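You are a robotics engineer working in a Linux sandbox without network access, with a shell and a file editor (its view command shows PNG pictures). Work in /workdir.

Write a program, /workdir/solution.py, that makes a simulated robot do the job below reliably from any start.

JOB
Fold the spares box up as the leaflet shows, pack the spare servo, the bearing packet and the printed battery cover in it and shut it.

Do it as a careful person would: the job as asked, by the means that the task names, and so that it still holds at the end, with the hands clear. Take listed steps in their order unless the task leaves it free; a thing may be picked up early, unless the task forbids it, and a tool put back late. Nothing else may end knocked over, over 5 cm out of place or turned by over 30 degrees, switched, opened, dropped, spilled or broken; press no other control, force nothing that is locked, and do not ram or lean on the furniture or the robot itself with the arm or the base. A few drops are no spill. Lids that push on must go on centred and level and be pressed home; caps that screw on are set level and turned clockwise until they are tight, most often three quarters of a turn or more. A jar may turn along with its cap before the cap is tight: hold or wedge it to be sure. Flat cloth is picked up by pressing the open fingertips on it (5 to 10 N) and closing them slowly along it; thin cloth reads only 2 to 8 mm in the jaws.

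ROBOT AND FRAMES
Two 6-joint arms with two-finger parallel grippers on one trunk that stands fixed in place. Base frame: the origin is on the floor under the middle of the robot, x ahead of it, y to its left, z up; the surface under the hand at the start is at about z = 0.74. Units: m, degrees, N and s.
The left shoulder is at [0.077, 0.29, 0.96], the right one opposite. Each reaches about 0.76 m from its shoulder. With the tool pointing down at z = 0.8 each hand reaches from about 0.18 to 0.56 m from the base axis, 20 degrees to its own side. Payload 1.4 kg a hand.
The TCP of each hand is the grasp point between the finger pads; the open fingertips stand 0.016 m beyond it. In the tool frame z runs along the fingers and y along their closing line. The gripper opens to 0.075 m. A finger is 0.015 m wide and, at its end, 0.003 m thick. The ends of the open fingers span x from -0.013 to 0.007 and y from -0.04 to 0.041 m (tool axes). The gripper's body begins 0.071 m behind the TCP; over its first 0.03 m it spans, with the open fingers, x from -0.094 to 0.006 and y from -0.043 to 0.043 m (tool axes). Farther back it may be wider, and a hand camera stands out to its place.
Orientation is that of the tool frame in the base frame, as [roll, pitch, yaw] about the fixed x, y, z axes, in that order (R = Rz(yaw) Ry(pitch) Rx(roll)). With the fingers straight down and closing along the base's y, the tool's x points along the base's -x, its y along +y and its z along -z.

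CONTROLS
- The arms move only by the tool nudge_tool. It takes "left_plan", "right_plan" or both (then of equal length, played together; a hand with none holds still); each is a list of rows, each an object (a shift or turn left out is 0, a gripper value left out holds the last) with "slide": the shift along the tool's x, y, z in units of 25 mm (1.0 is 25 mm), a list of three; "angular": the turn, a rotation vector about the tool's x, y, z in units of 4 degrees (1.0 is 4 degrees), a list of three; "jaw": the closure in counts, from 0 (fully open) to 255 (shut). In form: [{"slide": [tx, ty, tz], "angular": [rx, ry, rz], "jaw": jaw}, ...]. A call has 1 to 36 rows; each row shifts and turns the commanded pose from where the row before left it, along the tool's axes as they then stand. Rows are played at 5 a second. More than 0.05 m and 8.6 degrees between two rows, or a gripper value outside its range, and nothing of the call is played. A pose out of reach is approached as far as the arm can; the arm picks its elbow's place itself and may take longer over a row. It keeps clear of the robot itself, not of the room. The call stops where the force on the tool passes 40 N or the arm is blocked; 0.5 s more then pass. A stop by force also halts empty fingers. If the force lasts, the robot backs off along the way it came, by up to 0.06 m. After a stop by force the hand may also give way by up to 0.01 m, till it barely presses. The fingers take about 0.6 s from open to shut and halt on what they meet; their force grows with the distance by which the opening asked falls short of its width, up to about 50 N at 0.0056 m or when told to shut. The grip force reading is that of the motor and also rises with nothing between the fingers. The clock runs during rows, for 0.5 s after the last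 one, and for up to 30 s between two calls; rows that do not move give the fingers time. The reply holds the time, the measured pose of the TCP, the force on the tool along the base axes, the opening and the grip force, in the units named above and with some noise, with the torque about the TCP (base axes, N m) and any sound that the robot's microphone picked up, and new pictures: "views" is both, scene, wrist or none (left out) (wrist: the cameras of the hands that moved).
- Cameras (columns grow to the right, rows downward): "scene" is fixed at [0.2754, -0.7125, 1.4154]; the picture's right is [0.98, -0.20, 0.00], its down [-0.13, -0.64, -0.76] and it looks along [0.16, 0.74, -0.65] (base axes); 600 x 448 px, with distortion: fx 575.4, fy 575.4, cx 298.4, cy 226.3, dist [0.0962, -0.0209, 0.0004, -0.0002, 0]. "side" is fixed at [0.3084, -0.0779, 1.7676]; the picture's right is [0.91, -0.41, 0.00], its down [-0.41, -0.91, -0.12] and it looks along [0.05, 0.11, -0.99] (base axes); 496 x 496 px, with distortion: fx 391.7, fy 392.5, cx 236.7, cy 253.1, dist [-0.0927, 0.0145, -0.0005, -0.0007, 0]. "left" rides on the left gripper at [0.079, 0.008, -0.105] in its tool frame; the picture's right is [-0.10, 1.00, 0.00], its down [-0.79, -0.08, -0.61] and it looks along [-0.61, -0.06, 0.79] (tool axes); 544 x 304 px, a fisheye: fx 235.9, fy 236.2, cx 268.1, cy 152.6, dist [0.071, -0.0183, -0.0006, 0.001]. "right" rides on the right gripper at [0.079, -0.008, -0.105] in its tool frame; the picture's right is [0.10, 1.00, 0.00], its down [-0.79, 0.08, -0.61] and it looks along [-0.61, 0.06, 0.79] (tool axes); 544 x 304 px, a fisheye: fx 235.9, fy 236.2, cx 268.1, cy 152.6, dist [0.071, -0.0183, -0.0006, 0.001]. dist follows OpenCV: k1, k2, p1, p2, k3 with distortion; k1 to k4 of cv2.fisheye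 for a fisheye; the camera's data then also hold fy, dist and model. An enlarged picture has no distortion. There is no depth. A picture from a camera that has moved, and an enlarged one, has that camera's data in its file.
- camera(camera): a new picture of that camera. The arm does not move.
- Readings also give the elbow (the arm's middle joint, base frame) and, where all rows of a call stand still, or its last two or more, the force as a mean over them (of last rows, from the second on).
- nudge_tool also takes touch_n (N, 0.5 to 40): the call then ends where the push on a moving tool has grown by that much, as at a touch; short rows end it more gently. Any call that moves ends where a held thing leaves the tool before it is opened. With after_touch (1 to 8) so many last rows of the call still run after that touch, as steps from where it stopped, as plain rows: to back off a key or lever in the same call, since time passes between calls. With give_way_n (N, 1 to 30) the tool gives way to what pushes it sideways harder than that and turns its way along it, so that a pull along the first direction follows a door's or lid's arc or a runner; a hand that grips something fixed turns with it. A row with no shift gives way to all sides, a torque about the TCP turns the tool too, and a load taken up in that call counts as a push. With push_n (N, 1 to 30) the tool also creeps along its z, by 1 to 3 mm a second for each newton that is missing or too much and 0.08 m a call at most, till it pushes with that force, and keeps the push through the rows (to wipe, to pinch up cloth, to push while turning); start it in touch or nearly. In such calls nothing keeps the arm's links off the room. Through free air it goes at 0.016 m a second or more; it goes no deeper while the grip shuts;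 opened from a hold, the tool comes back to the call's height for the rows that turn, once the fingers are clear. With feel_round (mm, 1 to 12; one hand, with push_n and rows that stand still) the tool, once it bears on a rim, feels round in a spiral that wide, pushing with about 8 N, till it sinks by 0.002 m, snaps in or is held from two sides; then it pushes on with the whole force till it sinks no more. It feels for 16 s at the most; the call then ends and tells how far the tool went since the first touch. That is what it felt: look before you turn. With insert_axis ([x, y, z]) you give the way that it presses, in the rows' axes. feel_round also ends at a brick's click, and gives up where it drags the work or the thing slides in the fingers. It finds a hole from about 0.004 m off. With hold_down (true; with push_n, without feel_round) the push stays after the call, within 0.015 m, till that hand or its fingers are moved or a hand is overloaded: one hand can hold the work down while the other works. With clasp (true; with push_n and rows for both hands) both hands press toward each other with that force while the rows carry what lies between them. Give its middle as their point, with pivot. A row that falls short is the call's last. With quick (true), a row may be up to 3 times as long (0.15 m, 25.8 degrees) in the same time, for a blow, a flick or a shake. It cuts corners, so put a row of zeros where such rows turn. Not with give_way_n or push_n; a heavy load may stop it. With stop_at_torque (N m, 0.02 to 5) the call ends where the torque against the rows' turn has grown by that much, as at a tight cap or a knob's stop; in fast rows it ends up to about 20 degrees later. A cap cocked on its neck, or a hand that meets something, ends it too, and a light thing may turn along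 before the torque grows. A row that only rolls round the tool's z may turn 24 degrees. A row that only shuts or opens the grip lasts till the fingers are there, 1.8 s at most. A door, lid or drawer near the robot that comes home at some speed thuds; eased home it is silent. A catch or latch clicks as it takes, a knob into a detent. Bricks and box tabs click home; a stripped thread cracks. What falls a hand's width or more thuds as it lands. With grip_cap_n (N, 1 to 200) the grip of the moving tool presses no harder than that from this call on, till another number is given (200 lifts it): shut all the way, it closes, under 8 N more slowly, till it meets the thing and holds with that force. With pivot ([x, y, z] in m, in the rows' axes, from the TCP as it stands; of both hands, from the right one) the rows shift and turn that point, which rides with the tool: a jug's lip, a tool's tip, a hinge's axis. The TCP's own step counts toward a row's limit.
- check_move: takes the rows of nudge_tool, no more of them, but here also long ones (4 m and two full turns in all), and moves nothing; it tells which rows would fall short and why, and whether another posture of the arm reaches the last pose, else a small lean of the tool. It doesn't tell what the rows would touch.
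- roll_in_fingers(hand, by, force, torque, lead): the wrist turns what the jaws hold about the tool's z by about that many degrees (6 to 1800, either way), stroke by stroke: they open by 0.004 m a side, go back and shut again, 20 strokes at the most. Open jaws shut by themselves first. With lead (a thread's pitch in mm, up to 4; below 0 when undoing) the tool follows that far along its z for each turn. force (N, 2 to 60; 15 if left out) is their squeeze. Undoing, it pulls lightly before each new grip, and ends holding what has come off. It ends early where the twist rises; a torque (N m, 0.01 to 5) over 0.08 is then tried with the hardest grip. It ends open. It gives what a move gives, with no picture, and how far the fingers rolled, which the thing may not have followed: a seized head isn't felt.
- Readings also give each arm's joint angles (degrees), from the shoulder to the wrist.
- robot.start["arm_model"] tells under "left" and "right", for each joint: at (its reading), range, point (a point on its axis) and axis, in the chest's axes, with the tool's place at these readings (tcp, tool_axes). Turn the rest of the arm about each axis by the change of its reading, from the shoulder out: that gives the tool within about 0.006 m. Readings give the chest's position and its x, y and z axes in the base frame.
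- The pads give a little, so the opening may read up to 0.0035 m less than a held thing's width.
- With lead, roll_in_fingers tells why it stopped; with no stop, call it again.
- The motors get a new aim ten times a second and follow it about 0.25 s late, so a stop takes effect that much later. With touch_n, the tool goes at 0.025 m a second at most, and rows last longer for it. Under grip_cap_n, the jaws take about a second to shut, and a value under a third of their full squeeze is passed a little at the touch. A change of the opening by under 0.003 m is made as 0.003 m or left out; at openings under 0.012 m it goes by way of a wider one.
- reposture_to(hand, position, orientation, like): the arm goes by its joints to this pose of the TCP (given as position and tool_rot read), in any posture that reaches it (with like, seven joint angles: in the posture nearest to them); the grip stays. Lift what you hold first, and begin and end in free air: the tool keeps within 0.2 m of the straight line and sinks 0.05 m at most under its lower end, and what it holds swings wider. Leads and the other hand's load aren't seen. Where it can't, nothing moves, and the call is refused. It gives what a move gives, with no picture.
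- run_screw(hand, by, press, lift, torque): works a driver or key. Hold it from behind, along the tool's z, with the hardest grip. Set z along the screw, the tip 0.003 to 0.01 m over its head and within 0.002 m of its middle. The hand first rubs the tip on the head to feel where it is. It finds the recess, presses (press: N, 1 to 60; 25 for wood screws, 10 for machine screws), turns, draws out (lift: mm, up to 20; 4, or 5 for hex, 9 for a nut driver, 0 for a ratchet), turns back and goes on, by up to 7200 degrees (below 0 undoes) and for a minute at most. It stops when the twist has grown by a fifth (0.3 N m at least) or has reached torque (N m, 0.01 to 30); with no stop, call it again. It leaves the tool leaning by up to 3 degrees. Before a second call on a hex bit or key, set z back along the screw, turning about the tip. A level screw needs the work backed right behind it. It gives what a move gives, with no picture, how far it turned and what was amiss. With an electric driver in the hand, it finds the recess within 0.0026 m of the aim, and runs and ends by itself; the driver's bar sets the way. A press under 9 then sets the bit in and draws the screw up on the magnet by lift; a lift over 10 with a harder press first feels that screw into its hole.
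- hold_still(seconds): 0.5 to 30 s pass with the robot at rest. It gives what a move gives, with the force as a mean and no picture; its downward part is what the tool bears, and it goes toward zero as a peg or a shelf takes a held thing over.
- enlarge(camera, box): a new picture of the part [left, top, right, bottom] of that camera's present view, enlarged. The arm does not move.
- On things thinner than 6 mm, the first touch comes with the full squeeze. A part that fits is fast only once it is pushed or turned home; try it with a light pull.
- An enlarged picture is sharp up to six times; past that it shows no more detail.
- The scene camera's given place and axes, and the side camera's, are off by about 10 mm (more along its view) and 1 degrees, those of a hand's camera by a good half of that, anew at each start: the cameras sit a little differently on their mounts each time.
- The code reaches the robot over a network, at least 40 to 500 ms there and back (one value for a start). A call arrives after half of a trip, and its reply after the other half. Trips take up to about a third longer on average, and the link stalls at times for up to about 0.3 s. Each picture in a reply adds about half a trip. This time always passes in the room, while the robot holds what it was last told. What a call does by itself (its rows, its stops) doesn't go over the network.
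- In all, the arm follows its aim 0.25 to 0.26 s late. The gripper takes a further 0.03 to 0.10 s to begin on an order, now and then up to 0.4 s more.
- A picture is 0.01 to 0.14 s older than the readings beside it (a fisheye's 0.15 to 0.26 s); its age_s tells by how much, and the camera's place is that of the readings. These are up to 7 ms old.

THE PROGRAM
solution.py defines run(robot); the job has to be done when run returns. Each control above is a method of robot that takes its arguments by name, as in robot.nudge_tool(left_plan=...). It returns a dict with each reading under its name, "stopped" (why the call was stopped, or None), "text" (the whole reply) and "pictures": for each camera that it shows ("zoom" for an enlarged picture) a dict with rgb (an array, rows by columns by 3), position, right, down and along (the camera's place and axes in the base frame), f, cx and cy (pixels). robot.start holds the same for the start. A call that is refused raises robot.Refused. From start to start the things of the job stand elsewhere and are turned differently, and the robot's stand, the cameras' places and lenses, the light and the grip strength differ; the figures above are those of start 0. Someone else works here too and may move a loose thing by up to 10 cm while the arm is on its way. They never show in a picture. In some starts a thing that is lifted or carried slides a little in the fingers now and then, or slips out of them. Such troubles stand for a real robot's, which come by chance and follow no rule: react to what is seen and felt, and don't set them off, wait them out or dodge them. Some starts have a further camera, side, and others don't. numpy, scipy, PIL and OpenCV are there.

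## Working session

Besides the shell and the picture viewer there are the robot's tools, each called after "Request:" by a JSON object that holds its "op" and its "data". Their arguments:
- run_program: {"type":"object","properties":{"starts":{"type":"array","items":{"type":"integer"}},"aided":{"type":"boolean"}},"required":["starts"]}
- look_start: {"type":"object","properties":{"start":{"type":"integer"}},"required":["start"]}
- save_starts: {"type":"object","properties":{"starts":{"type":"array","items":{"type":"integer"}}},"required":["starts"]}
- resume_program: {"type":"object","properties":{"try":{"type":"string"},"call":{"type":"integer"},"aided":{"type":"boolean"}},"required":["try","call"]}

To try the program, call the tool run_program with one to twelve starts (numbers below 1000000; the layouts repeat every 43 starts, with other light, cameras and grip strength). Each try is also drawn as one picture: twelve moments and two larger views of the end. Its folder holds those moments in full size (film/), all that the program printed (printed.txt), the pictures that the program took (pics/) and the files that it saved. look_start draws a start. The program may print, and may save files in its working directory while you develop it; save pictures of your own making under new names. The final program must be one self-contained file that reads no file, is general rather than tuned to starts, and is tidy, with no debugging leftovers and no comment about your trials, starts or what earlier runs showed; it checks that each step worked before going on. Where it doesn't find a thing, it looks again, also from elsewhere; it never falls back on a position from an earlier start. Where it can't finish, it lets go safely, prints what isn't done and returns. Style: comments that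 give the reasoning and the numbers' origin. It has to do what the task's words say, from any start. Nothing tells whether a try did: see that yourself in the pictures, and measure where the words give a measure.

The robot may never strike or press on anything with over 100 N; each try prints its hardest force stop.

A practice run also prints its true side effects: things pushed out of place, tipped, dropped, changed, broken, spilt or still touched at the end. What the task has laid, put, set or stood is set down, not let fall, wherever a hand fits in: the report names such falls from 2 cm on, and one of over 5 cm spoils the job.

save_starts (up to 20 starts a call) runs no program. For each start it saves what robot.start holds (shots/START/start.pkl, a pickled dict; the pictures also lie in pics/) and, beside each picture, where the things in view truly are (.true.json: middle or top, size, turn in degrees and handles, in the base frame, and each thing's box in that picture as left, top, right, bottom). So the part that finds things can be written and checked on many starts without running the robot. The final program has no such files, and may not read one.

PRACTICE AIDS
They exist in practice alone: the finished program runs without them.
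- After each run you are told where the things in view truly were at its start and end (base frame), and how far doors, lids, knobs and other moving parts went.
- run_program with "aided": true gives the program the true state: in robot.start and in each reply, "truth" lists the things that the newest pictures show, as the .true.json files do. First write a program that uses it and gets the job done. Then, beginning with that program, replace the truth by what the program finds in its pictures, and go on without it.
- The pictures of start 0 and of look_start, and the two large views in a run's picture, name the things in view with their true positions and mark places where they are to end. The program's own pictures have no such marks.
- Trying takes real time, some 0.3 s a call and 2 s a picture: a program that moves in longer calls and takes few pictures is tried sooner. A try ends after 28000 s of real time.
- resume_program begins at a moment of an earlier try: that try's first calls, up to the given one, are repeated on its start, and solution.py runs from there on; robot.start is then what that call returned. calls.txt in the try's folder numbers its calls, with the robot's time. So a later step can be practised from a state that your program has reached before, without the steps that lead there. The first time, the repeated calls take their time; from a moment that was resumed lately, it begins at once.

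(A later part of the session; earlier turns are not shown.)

View /tmp/a.png

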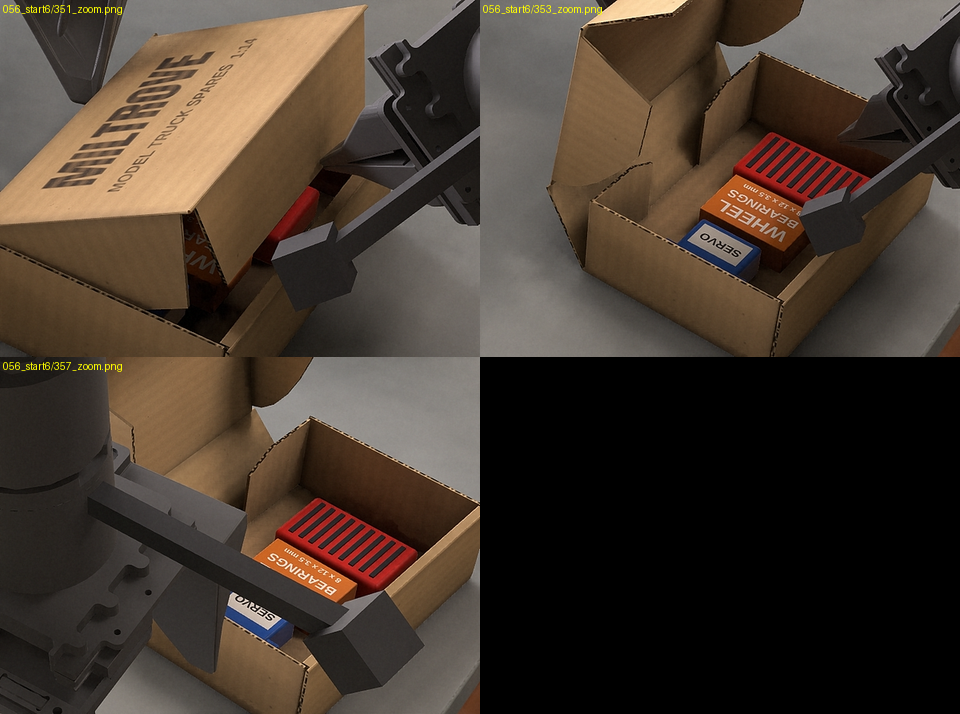

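```bash
cd /workdir; wc -l src/*.py; cat src/a_base.py
```

```text
  252 src/a_base.py
  321 src/b_vision.py
  395 src/c_steps.py
   81 src/z_dev.py
 1049 total
import re

import cv2
import numpy as np
from scipy.optimize import least_squares
from scipy.spatial.transform import Rotation


# ------------------------------------------------------------------ geometry
# Lengths are in mm and angles in degrees; a pose is a 4 x 4 matrix.

def vec(*a):
    return np.array(a[0] if len(a) == 1 else a, float)


def rot(v):
    """Rotation matrix of a rotation vector."""
    return cv2.Rodrigues(np.radians(vec(v)))[0]


def rotvec(R):
    return Rotation.from_matrix(R).as_rotvec(degrees=True)


def Rx(a):
    return rot([a, 0, 0])


def Ry(a):
    return rot([0, a, 0])


def Rz(a):
    return rot([0, 0, a])


def pose(R=np.eye(3), p=(0, 0, 0)):
    M = np.eye(4)
    M[:3, :3], M[:3, 3] = R, p
    return M


def inv(M):
    return pose(M[:3, :3].T, -M[:3, :3].T @ M[:3, 3])


def apply(M, points):
    return np.asarray(points, float) @ M[:3, :3].T + M[:3, 3]


def about(point, R):
    """The turn R about a point."""
    return pose(R, vec(point) - R @ vec(point))


def twist(x):
    return pose(rot(x[3:6]), x[:3])


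def gap(a, b):
    """Shift and turn, in the outer frame, that lead from pose a to pose b."""
    return np.r_[b[:3, 3] - a[:3, 3], rotvec(b[:3, :3] @ a[:3, :3].T)]


def on_table(x, y, yaw):
    return pose(Rz(yaw), (x, y, TABLE))


def yaw_of(M):
    return np.degrees(np.arctan2(M[1, 0], M[0, 0]))


TABLE = 740.0
DOWN = np.diag([-1.0, 1.0, -1.0])        # fingers down, closing along y
MIRROR = np.diag([1.0, -1.0, 1.0, 1.0])  # makes a left-hand pose of a right-hand one
TIP = pose(p=(0, 0, 16))                 # the fingers' ends, seen from the TCP
OPEN = 75.0


class Failed(Exception):
    """A step could not be done."""


# ---------------------------------------------------------------------- arms

class Arm:
    """One arm. Its poses are those of the point midway between the fingers' ends."""

    JOINTS = [0, 1, 3, 4, 5, 6]          # the model's third joint is a dummy
    # How far each joint trails its command in the direction it last moved (its friction
    # over its stiffness); found by comparing commanded with measured joint angles.
    TRAIL = vec(0.24, 0.94, 0.57, 0.62, 0.48, 0.41)
    # The joints' stiffness in N mm per radian: the slope of their torque over their lag.
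    STIFFNESS = vec(80, 80, 80, 10, 10, 10) * 1e3
    wrench = np.zeros(6)                 # force (N) and torque (N mm) that the hand is to exert

    def __init__(self, name, start):
        self.name = name
        self.side = 1 if name == 'left' else -1
        model, chest = start['arm_model'][name], vec(start['chest position'])
        self.q0 = vec(model['at'])[self.JOINTS]
        self.range = vec(model['range'])[self.JOINTS]
        self.points = (vec(model['point'])[self.JOINTS] + chest) * 1e3
        self.axes = vec(model['axis'])[self.JOINTS]
        self.axes /= np.linalg.norm(self.axes, axis=1)[:, None]
        axes = Rotation.from_matrix(vec(model['tool_axes']).T).as_matrix()
        self.home = pose(axes, (vec(model['tcp']) + chest) * 1e3) @ TIP
        self.offset = np.zeros(6)        # true joint angles minus the readings
        self.mount = np.eye(4)           # true camera pose in its nominal frame
        self.read(start)
        self.resync()

    def forward(self, q):
        """Pose and Jacobian (per degree) at the joint angles q."""
        M, points, axes = np.eye(4), [], []
        for point, axis, angle in zip(self.points, self.axes, q - self.q0):
            points.append(apply(M, point))
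            axes.append(M[:3, :3] @ axis)
            M = M @ about(point, rot(axis * angle))
        M = M @ self.home
        return M, np.vstack([np.radians(np.cross(axes, M[:3, 3] - points)).T, vec(axes).T])

    def solve(self, target, q, margin=2.0):
        """Joint angles near q for a pose, a margin inside their range, and the miss in mm."""
        weight = vec(1, 1, 1, 2, 2, 2)
        low = self.range[:, 0] + self.offset + margin
        high = self.range[:, 1] + self.offset - margin
        for _ in range(30):
            M, J = self.forward(q)
            e, J = gap(M, target) * weight, J * weight[:, None]
            if np.linalg.norm(e) < 0.05:
                break
            pull = J.T @ e
            J = J * ~((q <= low) & (pull < 0) | (q >= high) & (pull > 0))
            dq = np.linalg.solve(J.T @ J + 0.01 * np.eye(6), J.T @ e)
            if np.abs(dq).max() < 0.002:
                break
            q = np.clip(q + dq * min(1, 20 / np.abs(dq).max()), low, high)
        return q, np.linalg.norm(e)

    def read(self, reply):
        n = self.name
        R = Rotation.from_euler('xyz', reply[n + '_tool_rot'], degrees=True).as_matrix()
        self.reading = pose(R, vec(reply[n + '_position']) * 1e3) @ TIP
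        self.q = vec(reply[n + '_joint angles'])[self.JOINTS]
        self.width = reply[n + '_gripper_width'] * 1e3
        self.grip = reply[n + '_finger_force']
        self.force = vec(reply[n + '_wrist_force'])

    def corrected(self, q, reading, offset):
        return self.forward(q + offset)[0] @ inv(self.forward(q)[0]) @ reading

    @property
    def now(self):
        """Where the fingertips truly are."""
        return self.corrected(self.q, self.reading, self.offset)

    @property
    def command(self):
        return self.sent, self.aim, self.aim_q, self.lead, self.wrench

    @command.setter
    def command(self, state):
        self.sent, self.aim, self.aim_q, self.lead, self.wrench = state

    def resync(self):
        """After a stop the robot takes the measured pose for its command."""
        self.sent = self.reading
        self.aim, self.aim_q, self.lead = self.now, self.q + self.offset, np.zeros(6)
        self.wrench = np.zeros(6)

    def spring(self, q, wrench):
        """How far the joints' commands must lie beyond q for the hand to exert a wrench."""
        J = self.forward(q)[1]
        return np.degrees((np.degrees(J[:3].T) @ wrench[:3] + J[3:].T @ wrench[3:]) / self.STIFFNESS)

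    def row(self, target, wrench):
        """The row that brings the fingertips to a pose and has them exert a wrench there."""
        q, _ = self.solve(target, self.aim_q)
        self.lead = np.clip(self.lead + 2 * (q - self.aim_q), -self.TRAIL, self.TRAIL)
        self.wrench = wrench
        command = self.forward(q - self.offset + self.lead + self.spring(q, wrench))[0]
        step = TIP @ inv(self.sent) @ command @ inv(TIP)
        # A row may go 50 mm and 8.6 degrees; what is left over goes into the next one.
        x = gap(np.eye(4), step)
        x /= max(1, np.linalg.norm(x[:3]) / 49, np.linalg.norm(x[3:]) / 8.5)
        self.aim, self.aim_q, self.sent = target, q, self.sent @ inv(TIP) @ twist(x) @ TIP
        return {'slide': (x[:3] / 25).round(5).tolist(), 'angular': (x[3:] / 4).round(5).tolist()}


class Way:
    """A waypoint: a pose (None stays), an opening (None stays), and a force that the point
    `finger` mm along the closing line is to exert. All are reached by degrees."""

    def __init__(self, pose=None, width=None, force=(0, 0, 0), finger=0.0):
        self.pose, self.width = pose, width
        self.wrench = np.r_[force, np.cross(pose[:3, 1] * finger, force) if finger else (0, 0, 0)]


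class Body:
    """Both arms, moved through lists of fingertip poses."""

    def __init__(self, robot):
        self.robot = robot
        self.left, self.right = Arm('left', robot.start), Arm('right', robot.start)
        self.arms = (self.left, self.right)
        self.reply = robot.start

    def call(self, control, **arguments):
        self.reply = getattr(self.robot, control)(**arguments)
        for arm in self.arms:
            if arm.name + '_position' in self.reply:
                arm.read(self.reply)
        return self.reply

    def move(self, paths, step=20.0, turn=6.0, rest=0, **options):
        """Plays {arm: [pose or Way, ...]}, at most step mm, turn degrees and 4 N a row.

        Returns False where the robot stopped early."""
        paths = {arm: [w if isinstance(w, Way) else Way(w) for w in path] for arm, path in paths.items()}
        rows = {arm: [] for arm in paths}
        opening = {arm: arm.width for arm in paths}
        for ways in zip(*paths.values()):
            legs = [(arm, way, arm.aim, gap(arm.aim, arm.aim if way.pose is None else way.pose), arm.wrench)
                    for arm, way in zip(paths, ways)]
            count = max(max(np.linalg.norm(d[:3]) / step, np.linalg.norm(d[3:]) / turn,
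                            np.linalg.norm((way.wrench - wrench)[:3]) / 4) for _, way, _, d, wrench in legs)
            count = max(1, int(np.ceil(count - 1e-6)))
            for arm, way, first, d, wrench in legs:
                for t in np.arange(1, count + 1) / count:
                    row = arm.row(pose(rot(d[3:] * t) @ first[:3, :3], first[:3, 3] + d[:3] * t),
                                  wrench + (way.wrench - wrench) * t)
                    if way.width is not None:
                        asked = opening[arm] + (way.width - opening[arm]) * t
                        row['jaw'] = int(round(255 * np.clip(1 - asked / OPEN, 0, 1)))
                    rows[arm].append((row, arm.command))
                if way.width is not None:
                    opening[arm] = way.width
        for arm in paths:
            rows[arm] += [(arm.row(arm.aim, arm.wrench), arm.command) for _ in range(rest)]
        for first in range(0, len(rows[arm]), 36):
            plans = {arm.name + '_plan': [row for row, _ in rows[arm][first:first + 36]] for arm in paths}
            reply = self.call('nudge_tool', **plans, **options)
            short = dict(re.findall(r'(left|right) hand out of reach\D*(\d+)', reply['text']))
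            if reply['stopped'] or short:
                for arm in self.arms:
                    if reply['stopped'] or arm.name in short:
                        arm.resync()
                    elif arm in paths:   # a row that falls short is the last for both hands
                        arm.command = rows[arm][first + min(map(int, short.values())) - 1][1]
                return False
        return True
```

```bash
cd /workdir; cat src/c_steps.py
```

```text
# ----------------------------------------------------------------------- job
# Hand poses are written for the right hand and mirrored for the left.

def tips(u, v, z, R=DOWN, finger=0.0):
    """The hand's pose that puts the point `finger` mm along the closing line at (u, v, z)."""
    return pose(R, vec(u, v, z) - R[:, 1] * finger)


def mirrored(arm, M):
    return MIRROR @ M @ MIRROR if arm.side > 0 else M


PARK = tips(290, -270, 900, Rx(10) @ DOWN)
OUTER, INNER = -OPEN / 2, OPEN / 2
FORWARD = Ry(-42) @ Rx(28) @ Rz(90) @ DOWN


class Job(Body):

    def __init__(self, robot):
        super().__init__(robot)
        self.box = None
        self.angles = {}

    def other(self, arm):
        return self.left if arm is self.right else self.right

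    def at(self, arm, *place, **options):
        """A pose given in the box's frame."""
        return self.box @ mirrored(arm, tips(*place, **options))

    def picture(self, arm):
        return Picture(self.call('camera', camera=arm.name)['pictures'][arm.name], arm)

    def view_from(self, arm, where):
        self.move({arm: [where]}, step=35, turn=7, rest=3, views='wrist')
        if arm.name not in self.reply.get('pictures', {}):
            return self.picture(arm)
        return Picture(self.reply['pictures'][arm.name], arm)

    def park(self, *arms):
        self.move({arm: [Way(mirrored(arm, PARK), OPEN)] for arm in arms}, step=35, turn=7)

    def rise(self, *arms, height=95):
        self.move({arm: [pose(arm.aim[:3, :3], (*arm.aim[:2, 3], max(arm.aim[2, 3], TABLE + height)))]
                   for arm in arms}, step=25)

    def learn_arms(self):
        pictures = []
        self.park(*self.arms)
        for arm in self.arms:
            for where in (tips(300, -80, 950), tips(360, -120, 815, Rx(-18) @ DOWN),
                          tips(360, -30, 820, Rx(45) @ DOWN), tips(460, -90, 820, Ry(-15) @ DOWN),
                          tips(340, -40, 825, Rz(90) @ DOWN), tips(340, -60, 830, Rx(35) @ Rz(90) @ DOWN)):
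                pictures.append(self.view_from(arm, mirrored(arm, where)))
            self.park(arm)
        self.box, share = calibrate(pictures, self.box)
        for arm in self.arms:
            arm.aim_q = arm.aim_q + arm.offset
            arm.aim = arm.forward(arm.aim_q)[0]
        return share

    def look(self, arms, doubts={}, slip=10.0):
        pictures = [self.picture(arm) for arm in arms]
        self.box, self.angles, sigma, count = track(pictures, self.box, self.angles, doubts, slip)
        return sigma, count

    def drag(self, goal):
        arm = self.right if self.box[1, 3] < 0 else self.left
        self.move({arm: [self.at(arm, 0, -20, 90), self.at(arm, 0, -20, 12)]}, step=25)
        self.move({arm: [self.at(arm, 0, -20, -7)]}, step=4)
        self.note('pressed', arm)
        held = inv(arm.now) @ self.box
        for _ in range(3):
            left = goal @ inv(self.box)
            self.move({arm: [left @ arm.aim]}, step=8, turn=3, rest=1)
            M = arm.now @ held
            self.box = on_table(*(M[:2, 3]), yaw_of(M))
            self.note('drag', arm)
        self.move({arm: [self.at(arm, 0, -20, -5), self.at(arm, 0, -20, 15)]}, step=8)
        self.note('off', arm)
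        self.move({arm: [self.at(arm, -50, -60, 150)]}, step=30, rest=2)
        self.look([arm], slip=15)

    def way(self, arm, place, R=DOWN, width=None, finger=0.0, force=(0, 0, 0)):
        """A waypoint given in the box's frame, for the right hand or mirrored for the left."""
        force = self.box[:3, :3] @ (vec(force) * (1, -arm.side, 1))
        return Way(self.at(arm, *place, R, finger), width, force, -finger * arm.side)

    def tip(self, arm, finger=0.0):
        """Where a point of the closing line is, in the box's frame as the right hand has it."""
        return apply(mirrored(arm, inv(self.box) @ arm.now), (0, finger, 0))

    def hold(self, arm, u=0, v=-40, lean=0, force=22, width=56):
        """Presses the card down with two fingertips, the hand leaning out of the other's way."""
        R = Ry(-lean) @ Rx(30) @ Rz(90) @ DOWN
        self.move({arm: [self.way(arm, p, R, width) for p in ((u, v - 30, 110), (u, v, 50), (u, v, 12))]}, step=30, turn=7)
        self.move({arm: [self.way(arm, (u, v, 1), R)]}, step=3)
        self.move({arm: [self.way(arm, (u, v, 0), R, force=(0, 0, -force))]})
        self.note('hold', arm)

    def unhold(self, arm):
        self.move({arm: [pose(p=(0, 0, 2)) @ arm.aim, pose(p=(0, 0, 50)) @ arm.aim,
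                         pose(p=(0, 30 * arm.side, 110)) @ arm.aim]}, step=15)

    def fold_up(self, arm, u, hinge, depth, length, most, lean=0, extra=0):
        """Folds a panel that lies flat, from v = -hinge to depth mm farther out, to `most` degrees."""

        def finger(angle, radius, tilt, along=0.0, across=0.0, down=0.0, width=OPEN):
            c, s = np.cos(np.radians(angle)), np.sin(np.radians(angle))
            R = Rx(tilt) @ Ry(-lean * np.clip(angle / 90 - 0.5, 0, 1)) @ DOWN
            return self.way(arm, (u, -hinge - radius * c, radius * s), R, width, -width / 2,
                            (0, along * c + across * s, across * c - along * s - down))

        def slipped():
            _, v, z = self.tip(arm, OUTER)
            self.note(f'r {depth - np.hypot(v + hinge, z):.0f}', arm)
            return np.hypot(v + hinge, z) < depth - 10

        self.move({arm: [finger(40, depth + 45, 9)]}, step=30, turn=7)
        for stroke in range(6):
            self.move({arm: [finger(14, depth + 9, 9)]})
            self.move({arm: [finger(0, depth + 5, 9), finger(0, depth + 5, 9, down=4)]}, step=3)
            self.move({arm: [finger(0, depth, 9, along=8, down=4)]}, step=2, rest=1)
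            self.move({arm: [finger(a, depth, 9 + 0.6 * a, along=7, across=length / depth * min(a / 13, 1))
                             for a in (5, 12, 19, 26, 33)]}, turn=8)
            if not slipped():
                break
            self.move({arm: [finger(40, depth + 20, 15)]})
            self.note('back', arm)
        else:
            raise Failed('lift')
        radius = depth - 10
        arc = [finger(a, radius, np.interp(a, (130, 170), (25, 15)), width=20,
                      across=1.1 * length / radius + extra * np.clip((a - 130) / 25, 0, 1))
               for a in np.linspace(55, most, 12)]
        self.move({arm: arc}, step=7, rest=3)
        self.note('most', arm)
        self.move({arm: [finger(a, radius + 2, 25, width=20) for a in np.linspace(most - 20, 65, 5)]
                   + [finger(60, depth + 45, 25)]}, step=14)
        self.note('folded', arm)

    def on_wall(self, arm, side, u, z, width=None, R=DOWN, ear=(0, 0), press=0):
        """A waypoint with the jaws astride a side wall that stands at `side` degrees, or astride
        its ear = (end, angle)."""
        M = about((0, -86, CARD / 2), Rx(90 - side)) @ about((59.7 * ear[0], -86, 0), Rz(ear[0] * ear[1])) \
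            @ tips(u, -86, z, R)
        return Way(self.box @ mirrored(arm, M), width, (0, 0, -press))

    def turn_ear(self, arm, end, start, most, R=DOWN, out=45):
        """Takes an ear by its faces, the jaws set for `start` degrees, and turns it to `most`."""
        name = f"{arm.name} {'back' if end > 0 else 'front'} ear"
        side, first = self.angles[arm.name + ' side'], self.angles.get(name, 0)

        def jaws(side, angle, z, width, askew=0):
            return self.on_wall(arm, side, end * (59.7 + out), z, width, Rz(end * askew) @ R, (end, angle))

        self.move({arm: [self.way(arm, (70 * end, -90, 110)), jaws(side, first, 100, 44, start - first),
                         jaws(side, first, 70, 44, start - first)]}, step=30, turn=8)
        self.move({arm: [jaws(side, first, 24, 44, start - first)]}, step=12)
        self.move({arm: [jaws(side, start, 24, 0)]}, step=3, rest=4, grip_cap_n=200)
        self.note('gripped', arm)
        self.move({arm: [jaws(83, a, 24, 0) for a in np.linspace(start, most, int((most - start) / 6) + 1)]}, turn=7, rest=2)
        self.note('turned', arm)
        rest = 0.545 * (most - 7.5)
        self.move({arm: [jaws(80, a, 24, 0) for a in np.linspace(most, rest, int((most - rest) / 7) + 1)]}, turn=8)
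        self.move({arm: [jaws(side, rest, 24, 24), jaws(side, rest, 24, 24), jaws(side, rest, 85, 24)]}, step=18)
        self.note('ear', arm)

    def pinch_ear(self, arm, end):
        wall = -86 - 54 * np.cos(np.radians(self.angles[arm.name + ' side']))

        def jaws(inward, width, z=26, outer=wall - 7, push=0):
            return self.way(arm, (end * (60 - inward), outer, z), DOWN, width, -width / 2, (-end * push, 0, 0))

        self.move({arm: [jaws(-45, 42, 95), jaws(-45, 42)]}, step=18, turn=8)
        self.move({arm: [jaws(-20, 42), jaws(5, 44, push=2.5), jaws(38, 44, push=2)]}, step=6)
        self.note('ear c', arm)
        self.move({arm: [jaws(40, 24, outer=-92), jaws(42, 0, outer=-89)]}, step=6, rest=4, grip_cap_n=25)
        self.note('ear d', arm)
        self.move({arm: [jaws(38, 42), jaws(5, 46), jaws(-14, 46), jaws(-14, 46, 95)]}, step=12)
        self.note('ear', arm)

    def crease_front(self, goal, most=75):
        """Both hands take the sides and tip the box onto its front wall."""
        R, side = Ry(10) @ DOWN, {arm: self.angles[arm.name + ' side'] for arm in self.arms}

        def both(legs, **options):
            self.move({arm: legs(arm) for arm in self.arms}, **options)

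        both(lambda arm: [self.on_wall(arm, side[arm], 0, z, 40, R) for z in (100, 65)], step=30, turn=7)
        both(lambda arm: [self.on_wall(arm, side[arm], 0, 24, 40, R)], step=12)
        both(lambda arm: [self.on_wall(arm, side[arm], 0, 24, 0, R)], rest=4, grip_cap_n=200)
        both(lambda arm: [self.on_wall(arm, 88, 0, 24, 0, R)])
        self.note('walls', *self.arms)
        held = {arm: inv(self.box) @ arm.aim for arm in self.arms}

        def tipped(arm, box, angle):
            M = box @ pose(p=(120 * (1 - np.cos(np.radians(angle))), 0, 0)) @ about((-62, 0, CARD / 2), Ry(-angle))
            return Way(M @ held[arm], force=(0, 0, -angle / 40))

        both(lambda arm: [tipped(arm, self.box, a) for a in np.linspace(0, most, 19)], rest=2)
        self.note('tipped', *self.arms)
        both(lambda arm: [tipped(arm, goal, a) for a in np.linspace(most, 0, 16)], rest=1)
        self.box = goal
        both(lambda arm: [self.on_wall(arm, 88, 0, z, w, R) for z, w in ((24, 0), (24, 36), (24, 36), (95, 36))])
        self.note('creased', *self.arms)

    def grip_wall(self, arm, press=12):
        """Takes a side wall from above, stands it upright and presses it onto the table."""
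        R, side = Ry(10) @ DOWN, self.angles[arm.name + ' side']
        self.move({arm: [self.on_wall(arm, side, 0, z, 40, R) for z in (100, 65)]}, step=30, turn=7)
        self.move({arm: [self.on_wall(arm, side, 0, 24, 40, R)]}, step=12)
        self.move({arm: [self.on_wall(arm, side, 0, 24, 0, R)]}, rest=4, grip_cap_n=200)
        self.move({arm: [self.on_wall(arm, 92, 0, 24, 0, R, press=press)]})
        self.note('wall', arm)

    def let_go(self, arm, side=88):
        R = Ry(10) @ DOWN
        self.move({arm: [self.on_wall(arm, side, 0, z, w, R) for z, w in ((24, 0), (24, 36), (24, 36), (95, 36))]})

    def roll_front(self, arm, v=-45):
        """One hand raises the front wall and rolls the inner wall over it till the tabs lock."""

        def far_tip(u, z, width, lean=0, tilt=20, push=(0, 0)):
            return self.way(arm, (u, v, z), Ry(-lean) @ Rx(tilt) @ Rz(90) @ DOWN, width, -width / 2, (push[0], 0, push[1]))

        def rolled(angle, radius):
            s, c, half = np.sin(np.radians(angle)), np.cos(np.radians(angle)), np.radians(angle / 2)
            u = -62 + 5 * np.sin(half) + radius * s - 2.3 * c
            z = 54.8 + 5 * np.cos(half) + radius * c + 2.3 * s
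            push = min(40 + 4 * angle, 160) / radius
            width = u + 64 + 14 * np.clip((135 - angle) / 25, 0, 1)
            return far_tip(u, z, max(width, 0), np.interp(angle, (0, 120), (12, 0)),
                           push=(push * c if c > 0 else 0, -push * s))

        self.move({arm: [far_tip(-168, 110, 0, 10, 10), far_tip(-168, 54, 0, 10, 10)]}, step=20, turn=7)
        self.note('before', arm)
        self.move({arm: [far_tip(-141, 62, 0, 12, 15), far_tip(-111, 88, 0, 12, push=(1, 0)),
                         far_tip(-88, 100, 0, 12, push=(1.5, 0)), rolled(0, 44)]}, step=7)
        self.note('raised', arm)
        for first in (0, 30, 60, 90, 120):
            self.move({arm: [rolled(a, np.interp(a, (60, 150), (44, 38))) for a in (first + 10, first + 20, first + 30)]}, step=4)
            self.note(f'roll {first + 30}', arm)
        self.move({arm: [far_tip(-49, 19, 16)]}, step=3, grip_cap_n=200)
        self.note('near', arm)
        self.move({arm: [far_tip(-60, 19, 0)]}, step=2, rest=3)
        self.note('shut', arm)
        self.move({arm: [far_tip(-60, 19, 0)]}, rest=3, grip_cap_n=16)
        self.note('light', arm)
        for z, f in ((17, 12), (13, 20), (9, 22)):
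            self.move({arm: [far_tip(-59.5, z, 0, push=(0, -f))]}, step=2, rest=1)
            self.note(f'down {z}', arm)
        self.move({arm: [far_tip(-59.5, 12, 0)]})
        self.move({arm: [Way(width=30), Way(width=30), Way(width=30)]})
        self.note('open', arm)
        self.rise(arm, height=90)

    def carry(self, arm, goal):
        """Slides the box, held by a side wall, to a new place."""
        self.move({arm: [goal @ inv(self.box) @ arm.aim]}, step=8, turn=3, rest=1)
        self.box = goal

    def crease_flap(self, arm, holder):
        """The holder, on a side wall, tips the box; the other hand gets under the flap and folds it."""

        def spatula(place, force=(0, 0, 0)):
            return self.way(arm, place, Rz(-25) @ Rx(65) @ DOWN, OPEN, OUTER, force)

        def behind(angle, push=0.0):
            c, s = np.cos(np.radians(angle)), np.sin(np.radians(angle))
            radius, off = np.interp(angle, (20, 90), (36, 30)), np.interp(angle, (20, 45, 90), (11, 18, 16))
            return spatula((232.5 + radius * c + off * s, -50, radius * s - off * c), (-push * s, 0.3 * push, push * (c + 0.5)))

        upright = holder.aim
        tipped = self.box @ about((-62, 0, 0), Ry(-7)) @ inv(self.box) @ upright
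        self.move({holder: [tipped]}, turn=3)
        self.move({arm: [spatula(p) for p in ((230, -130, 90), (252, -100, 12))]}, step=25, turn=7)
        self.move({arm: [spatula((272, -50, 5))]}, step=8, rest=1)
        self.note('under', arm)
        self.move({holder: [upright]}, turn=3)
        self.let_go(holder, 90)
        self.note('let go', arm)
        self.hold(holder, 160, -30, lean=5, width=30)
        self.note('on finger', arm)
        for a in (40, 55, 65, 72, 79, 86):
            self.move({arm: [behind(a, 2)]}, step=5, rest=2)
            self.note(f'flap {a} {self.tip(arm, OUTER)}', arm)
            if self.true_angles()['flap'] > 84: break
        self.move({arm: [behind(45), spatula((262, -105, 25)), spatula((240, -130, 90))]}, step=14)
        self.note('flap', arm)

    def crease_back(self, arm, goal, most=88):
        """Takes a side wall and tips the box onto its back wall."""
        R = Ry(-54) @ DOWN
        self.move({arm: [self.on_wall(arm, 90, 20, z, 36, R) for z in (110, 70)]}, step=30, turn=7)
        self.move({arm: [self.on_wall(arm, 90, 20, 30, 36, R)]}, step=12)
        self.move({arm: [self.on_wall(arm, 90, 20, 30, 0, R)]}, rest=4, grip_cap_n=200)
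        self.note('wall', arm)
        held = inv(self.box) @ arm.aim

        def tipped(box, angle):
            shift = (240 - box[0, 3]) * (1 - np.cos(np.radians(angle))) / (1 - np.cos(np.radians(most)))
            M = box @ pose(p=(shift, 0, 0)) @ about((62, 0, CARD / 2), Ry(angle))
            return Way(M @ held, force=(0, 0, -angle / 25))

        self.move({arm: [tipped(self.box, a) for a in np.linspace(0, most, 19)]}, rest=2)
        self.note('tipped', arm)
        self.move({arm: [tipped(goal, a) for a in np.linspace(most, 0, 16)]}, rest=1)
        self.box = goal
        self.move({arm: [self.on_wall(arm, 90, 20, z, w, R) for z, w in ((30, 0), (30, 36), (30, 36), (110, 36))]})
        self.note('creased', arm)

    def swing_lid(self, pusher, holder, v=58):
        """One hand backs the front wall while the other brings the lid over."""

        def brace(u, z, v=v):
            return self.way(holder, (u, v, z), FORWARD, 0)

        def under(angle, v=-v):
            c, s = np.cos(np.radians(angle)), np.sin(np.radians(angle))
            radius = np.interp(angle, (17, 90), (160, 150))
            return self.way(pusher, (62 + radius * c, v, radius * s), Rz(np.interp(angle, (17, 60), (0, 15))) @ Rx(60) @ DOWN, 0)

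        self.move({holder: [brace(-70, 120, -60), brace(-74, 75), brace(-74, 46)]}, step=25, turn=7)
        self.move({holder: [brace(-66, 46)]}, step=3, rest=1)
        self.note('held', holder)
        self.cheat()
        first = max(self.angles['back'] - 14, 5)
        self.move({pusher: [under(40, -150), under(first, -115)]}, step=25, turn=7)
        self.move({pusher: [under(a) for a in np.linspace(first, 75, 8)]}, step=8)
        self.note('chain', pusher, holder)
        self.move({pusher: [self.on_lid(pusher, a, -v) for a in np.linspace(87, 38, 8)]}, step=6)
        self.note('over', pusher, holder)
        self.move({holder: [brace(-76, 46), brace(-78, 50, -105), brace(-85, 125, -110)]}, step=20)
        self.move({pusher: [self.on_lid(pusher, a, -v) for a in (34,)]}, step=6)
        self.note('down', pusher)

    def on_lid(self, arm, rise, v, press=0):
        c, s = np.cos(np.radians(rise)), np.sin(np.radians(rise))
        off, radius = 2.5 + 4.5 * s, np.interp(rise, (45, 80), (86, 100))
        R = Rz(15) @ Rx(np.interp(rise, (0, 40), (40, 60))) @ DOWN
        return self.way(arm, (62 - radius * c + off * s, v, 54.8 + radius * s + off * c), R,
                        force=(-np.interp(rise, (30, 50), (0, 1)), 0, -press - np.interp(rise, (0, 60, 90), (2, 1.5, 0))))

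    def tuck_flap(self, arm, backer, v=25):
        rest = self.angles['flap']

        def on_flap(rise, bend, off=0.0, ahead=0.0):
            def along(a):
                return vec(-np.cos(np.radians(a)), 0, np.sin(np.radians(a)))

            lever = 31 * along(rise - bend)
            reach = 116.5 * along(rise) + lever
            moments = (70 * np.clip((bend - rest) / (90 - rest), 0, 1), 40 * (off == 0))
            push = np.linalg.solve(vec([(-a[2], a[0]) for a in (lever, reach)]), moments)
            place = vec(63 + ahead, v, 54.8) + reach + (3 + off) * along(rise - bend + 90)
            return self.way(arm, place, FORWARD, 0, force=(push[0], 0, push[1]))

        def back(u, z=44, push=0):
            return self.way(backer, (u, -v, z), Rz(15) @ Rx(45) @ DOWN, 0, force=(-push, 0, 0))

        def tell(tag):
            t = self.true_angles()
            M = fold(t)['flap']
            p = apply(inv(M), apply(inv(self.true_box()), arm.now[:3, 3]))
            self.note(f"{tag} r{p[0] - 232.5:.0f} off{-p[2]:.0f} end{apply(M, (279, 0, 0))[[0, 2]].round()}", arm, backer)
            return t['back'] < 80

        self.move({arm: [self.way(arm, (-85, -40, 145), FORWARD, 0), on_flap(31, rest, 15)]}, step=20, turn=7)
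        self.move({arm: [on_flap(31, rest, 0.1)]}, step=4, rest=1)
        tell('touch')
        self.move({backer: [self.on_lid(backer, a, -58, -2) for a in (38, 48)], arm: [on_flap(31, rest + 8)] * 2}, step=5)
        tell('handed')
        self.move({backer: [back(70, 125), back(92, 80), back(86)]}, step=20, turn=7)
        self.move({backer: [back(73)]}, step=3, rest=1)
        tell('backed')
        for rise, bend in ((31, 64), (31, 75), (31, 85), (31, 92), (30, 98), (29, 103)):
            self.move({arm: [on_flap(rise, bend)], backer: [back(73, push=1 * (bend > 70))]}, step=3, rest=1)
            if tell(f'{rise} {bend:.0f}'): return
        self.snap((-30, 0, 70), 70)
        for rise in (26, 23, 20):
            self.move({arm: [on_flap(rise, 103)]}, step=3, rest=1)
            if tell(f'{rise}'): return
        self.move({arm: [self.way(arm, (-64, v, 70), FORWARD)], backer: [back(73)]}, step=3, rest=1)
        if tell('released'): return
        self.snap((-30, 0, 70), 70)
        self.move({arm: [self.way(arm, p, FORWARD) for p in ((-75, v, 90), (-60, 0, 120), (-30, 0, 105))]}, step=15)
        if tell('above'): return
        for z, f in ((80, 1), (68, 2), (58, 3), (56, 7)):
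            self.move({arm: [self.way(arm, (-35, 0, z), FORWARD, force=(0, 0, -f))]}, step=4, rest=1)
            tell(f'press {z}')
        self.move({arm: [self.way(arm, (-35, 0, z), FORWARD) for z in (58, 75, 120)], backer: [back(85), back(90, 70), back(90, 120)]}, step=10)
        self.note('off')
```

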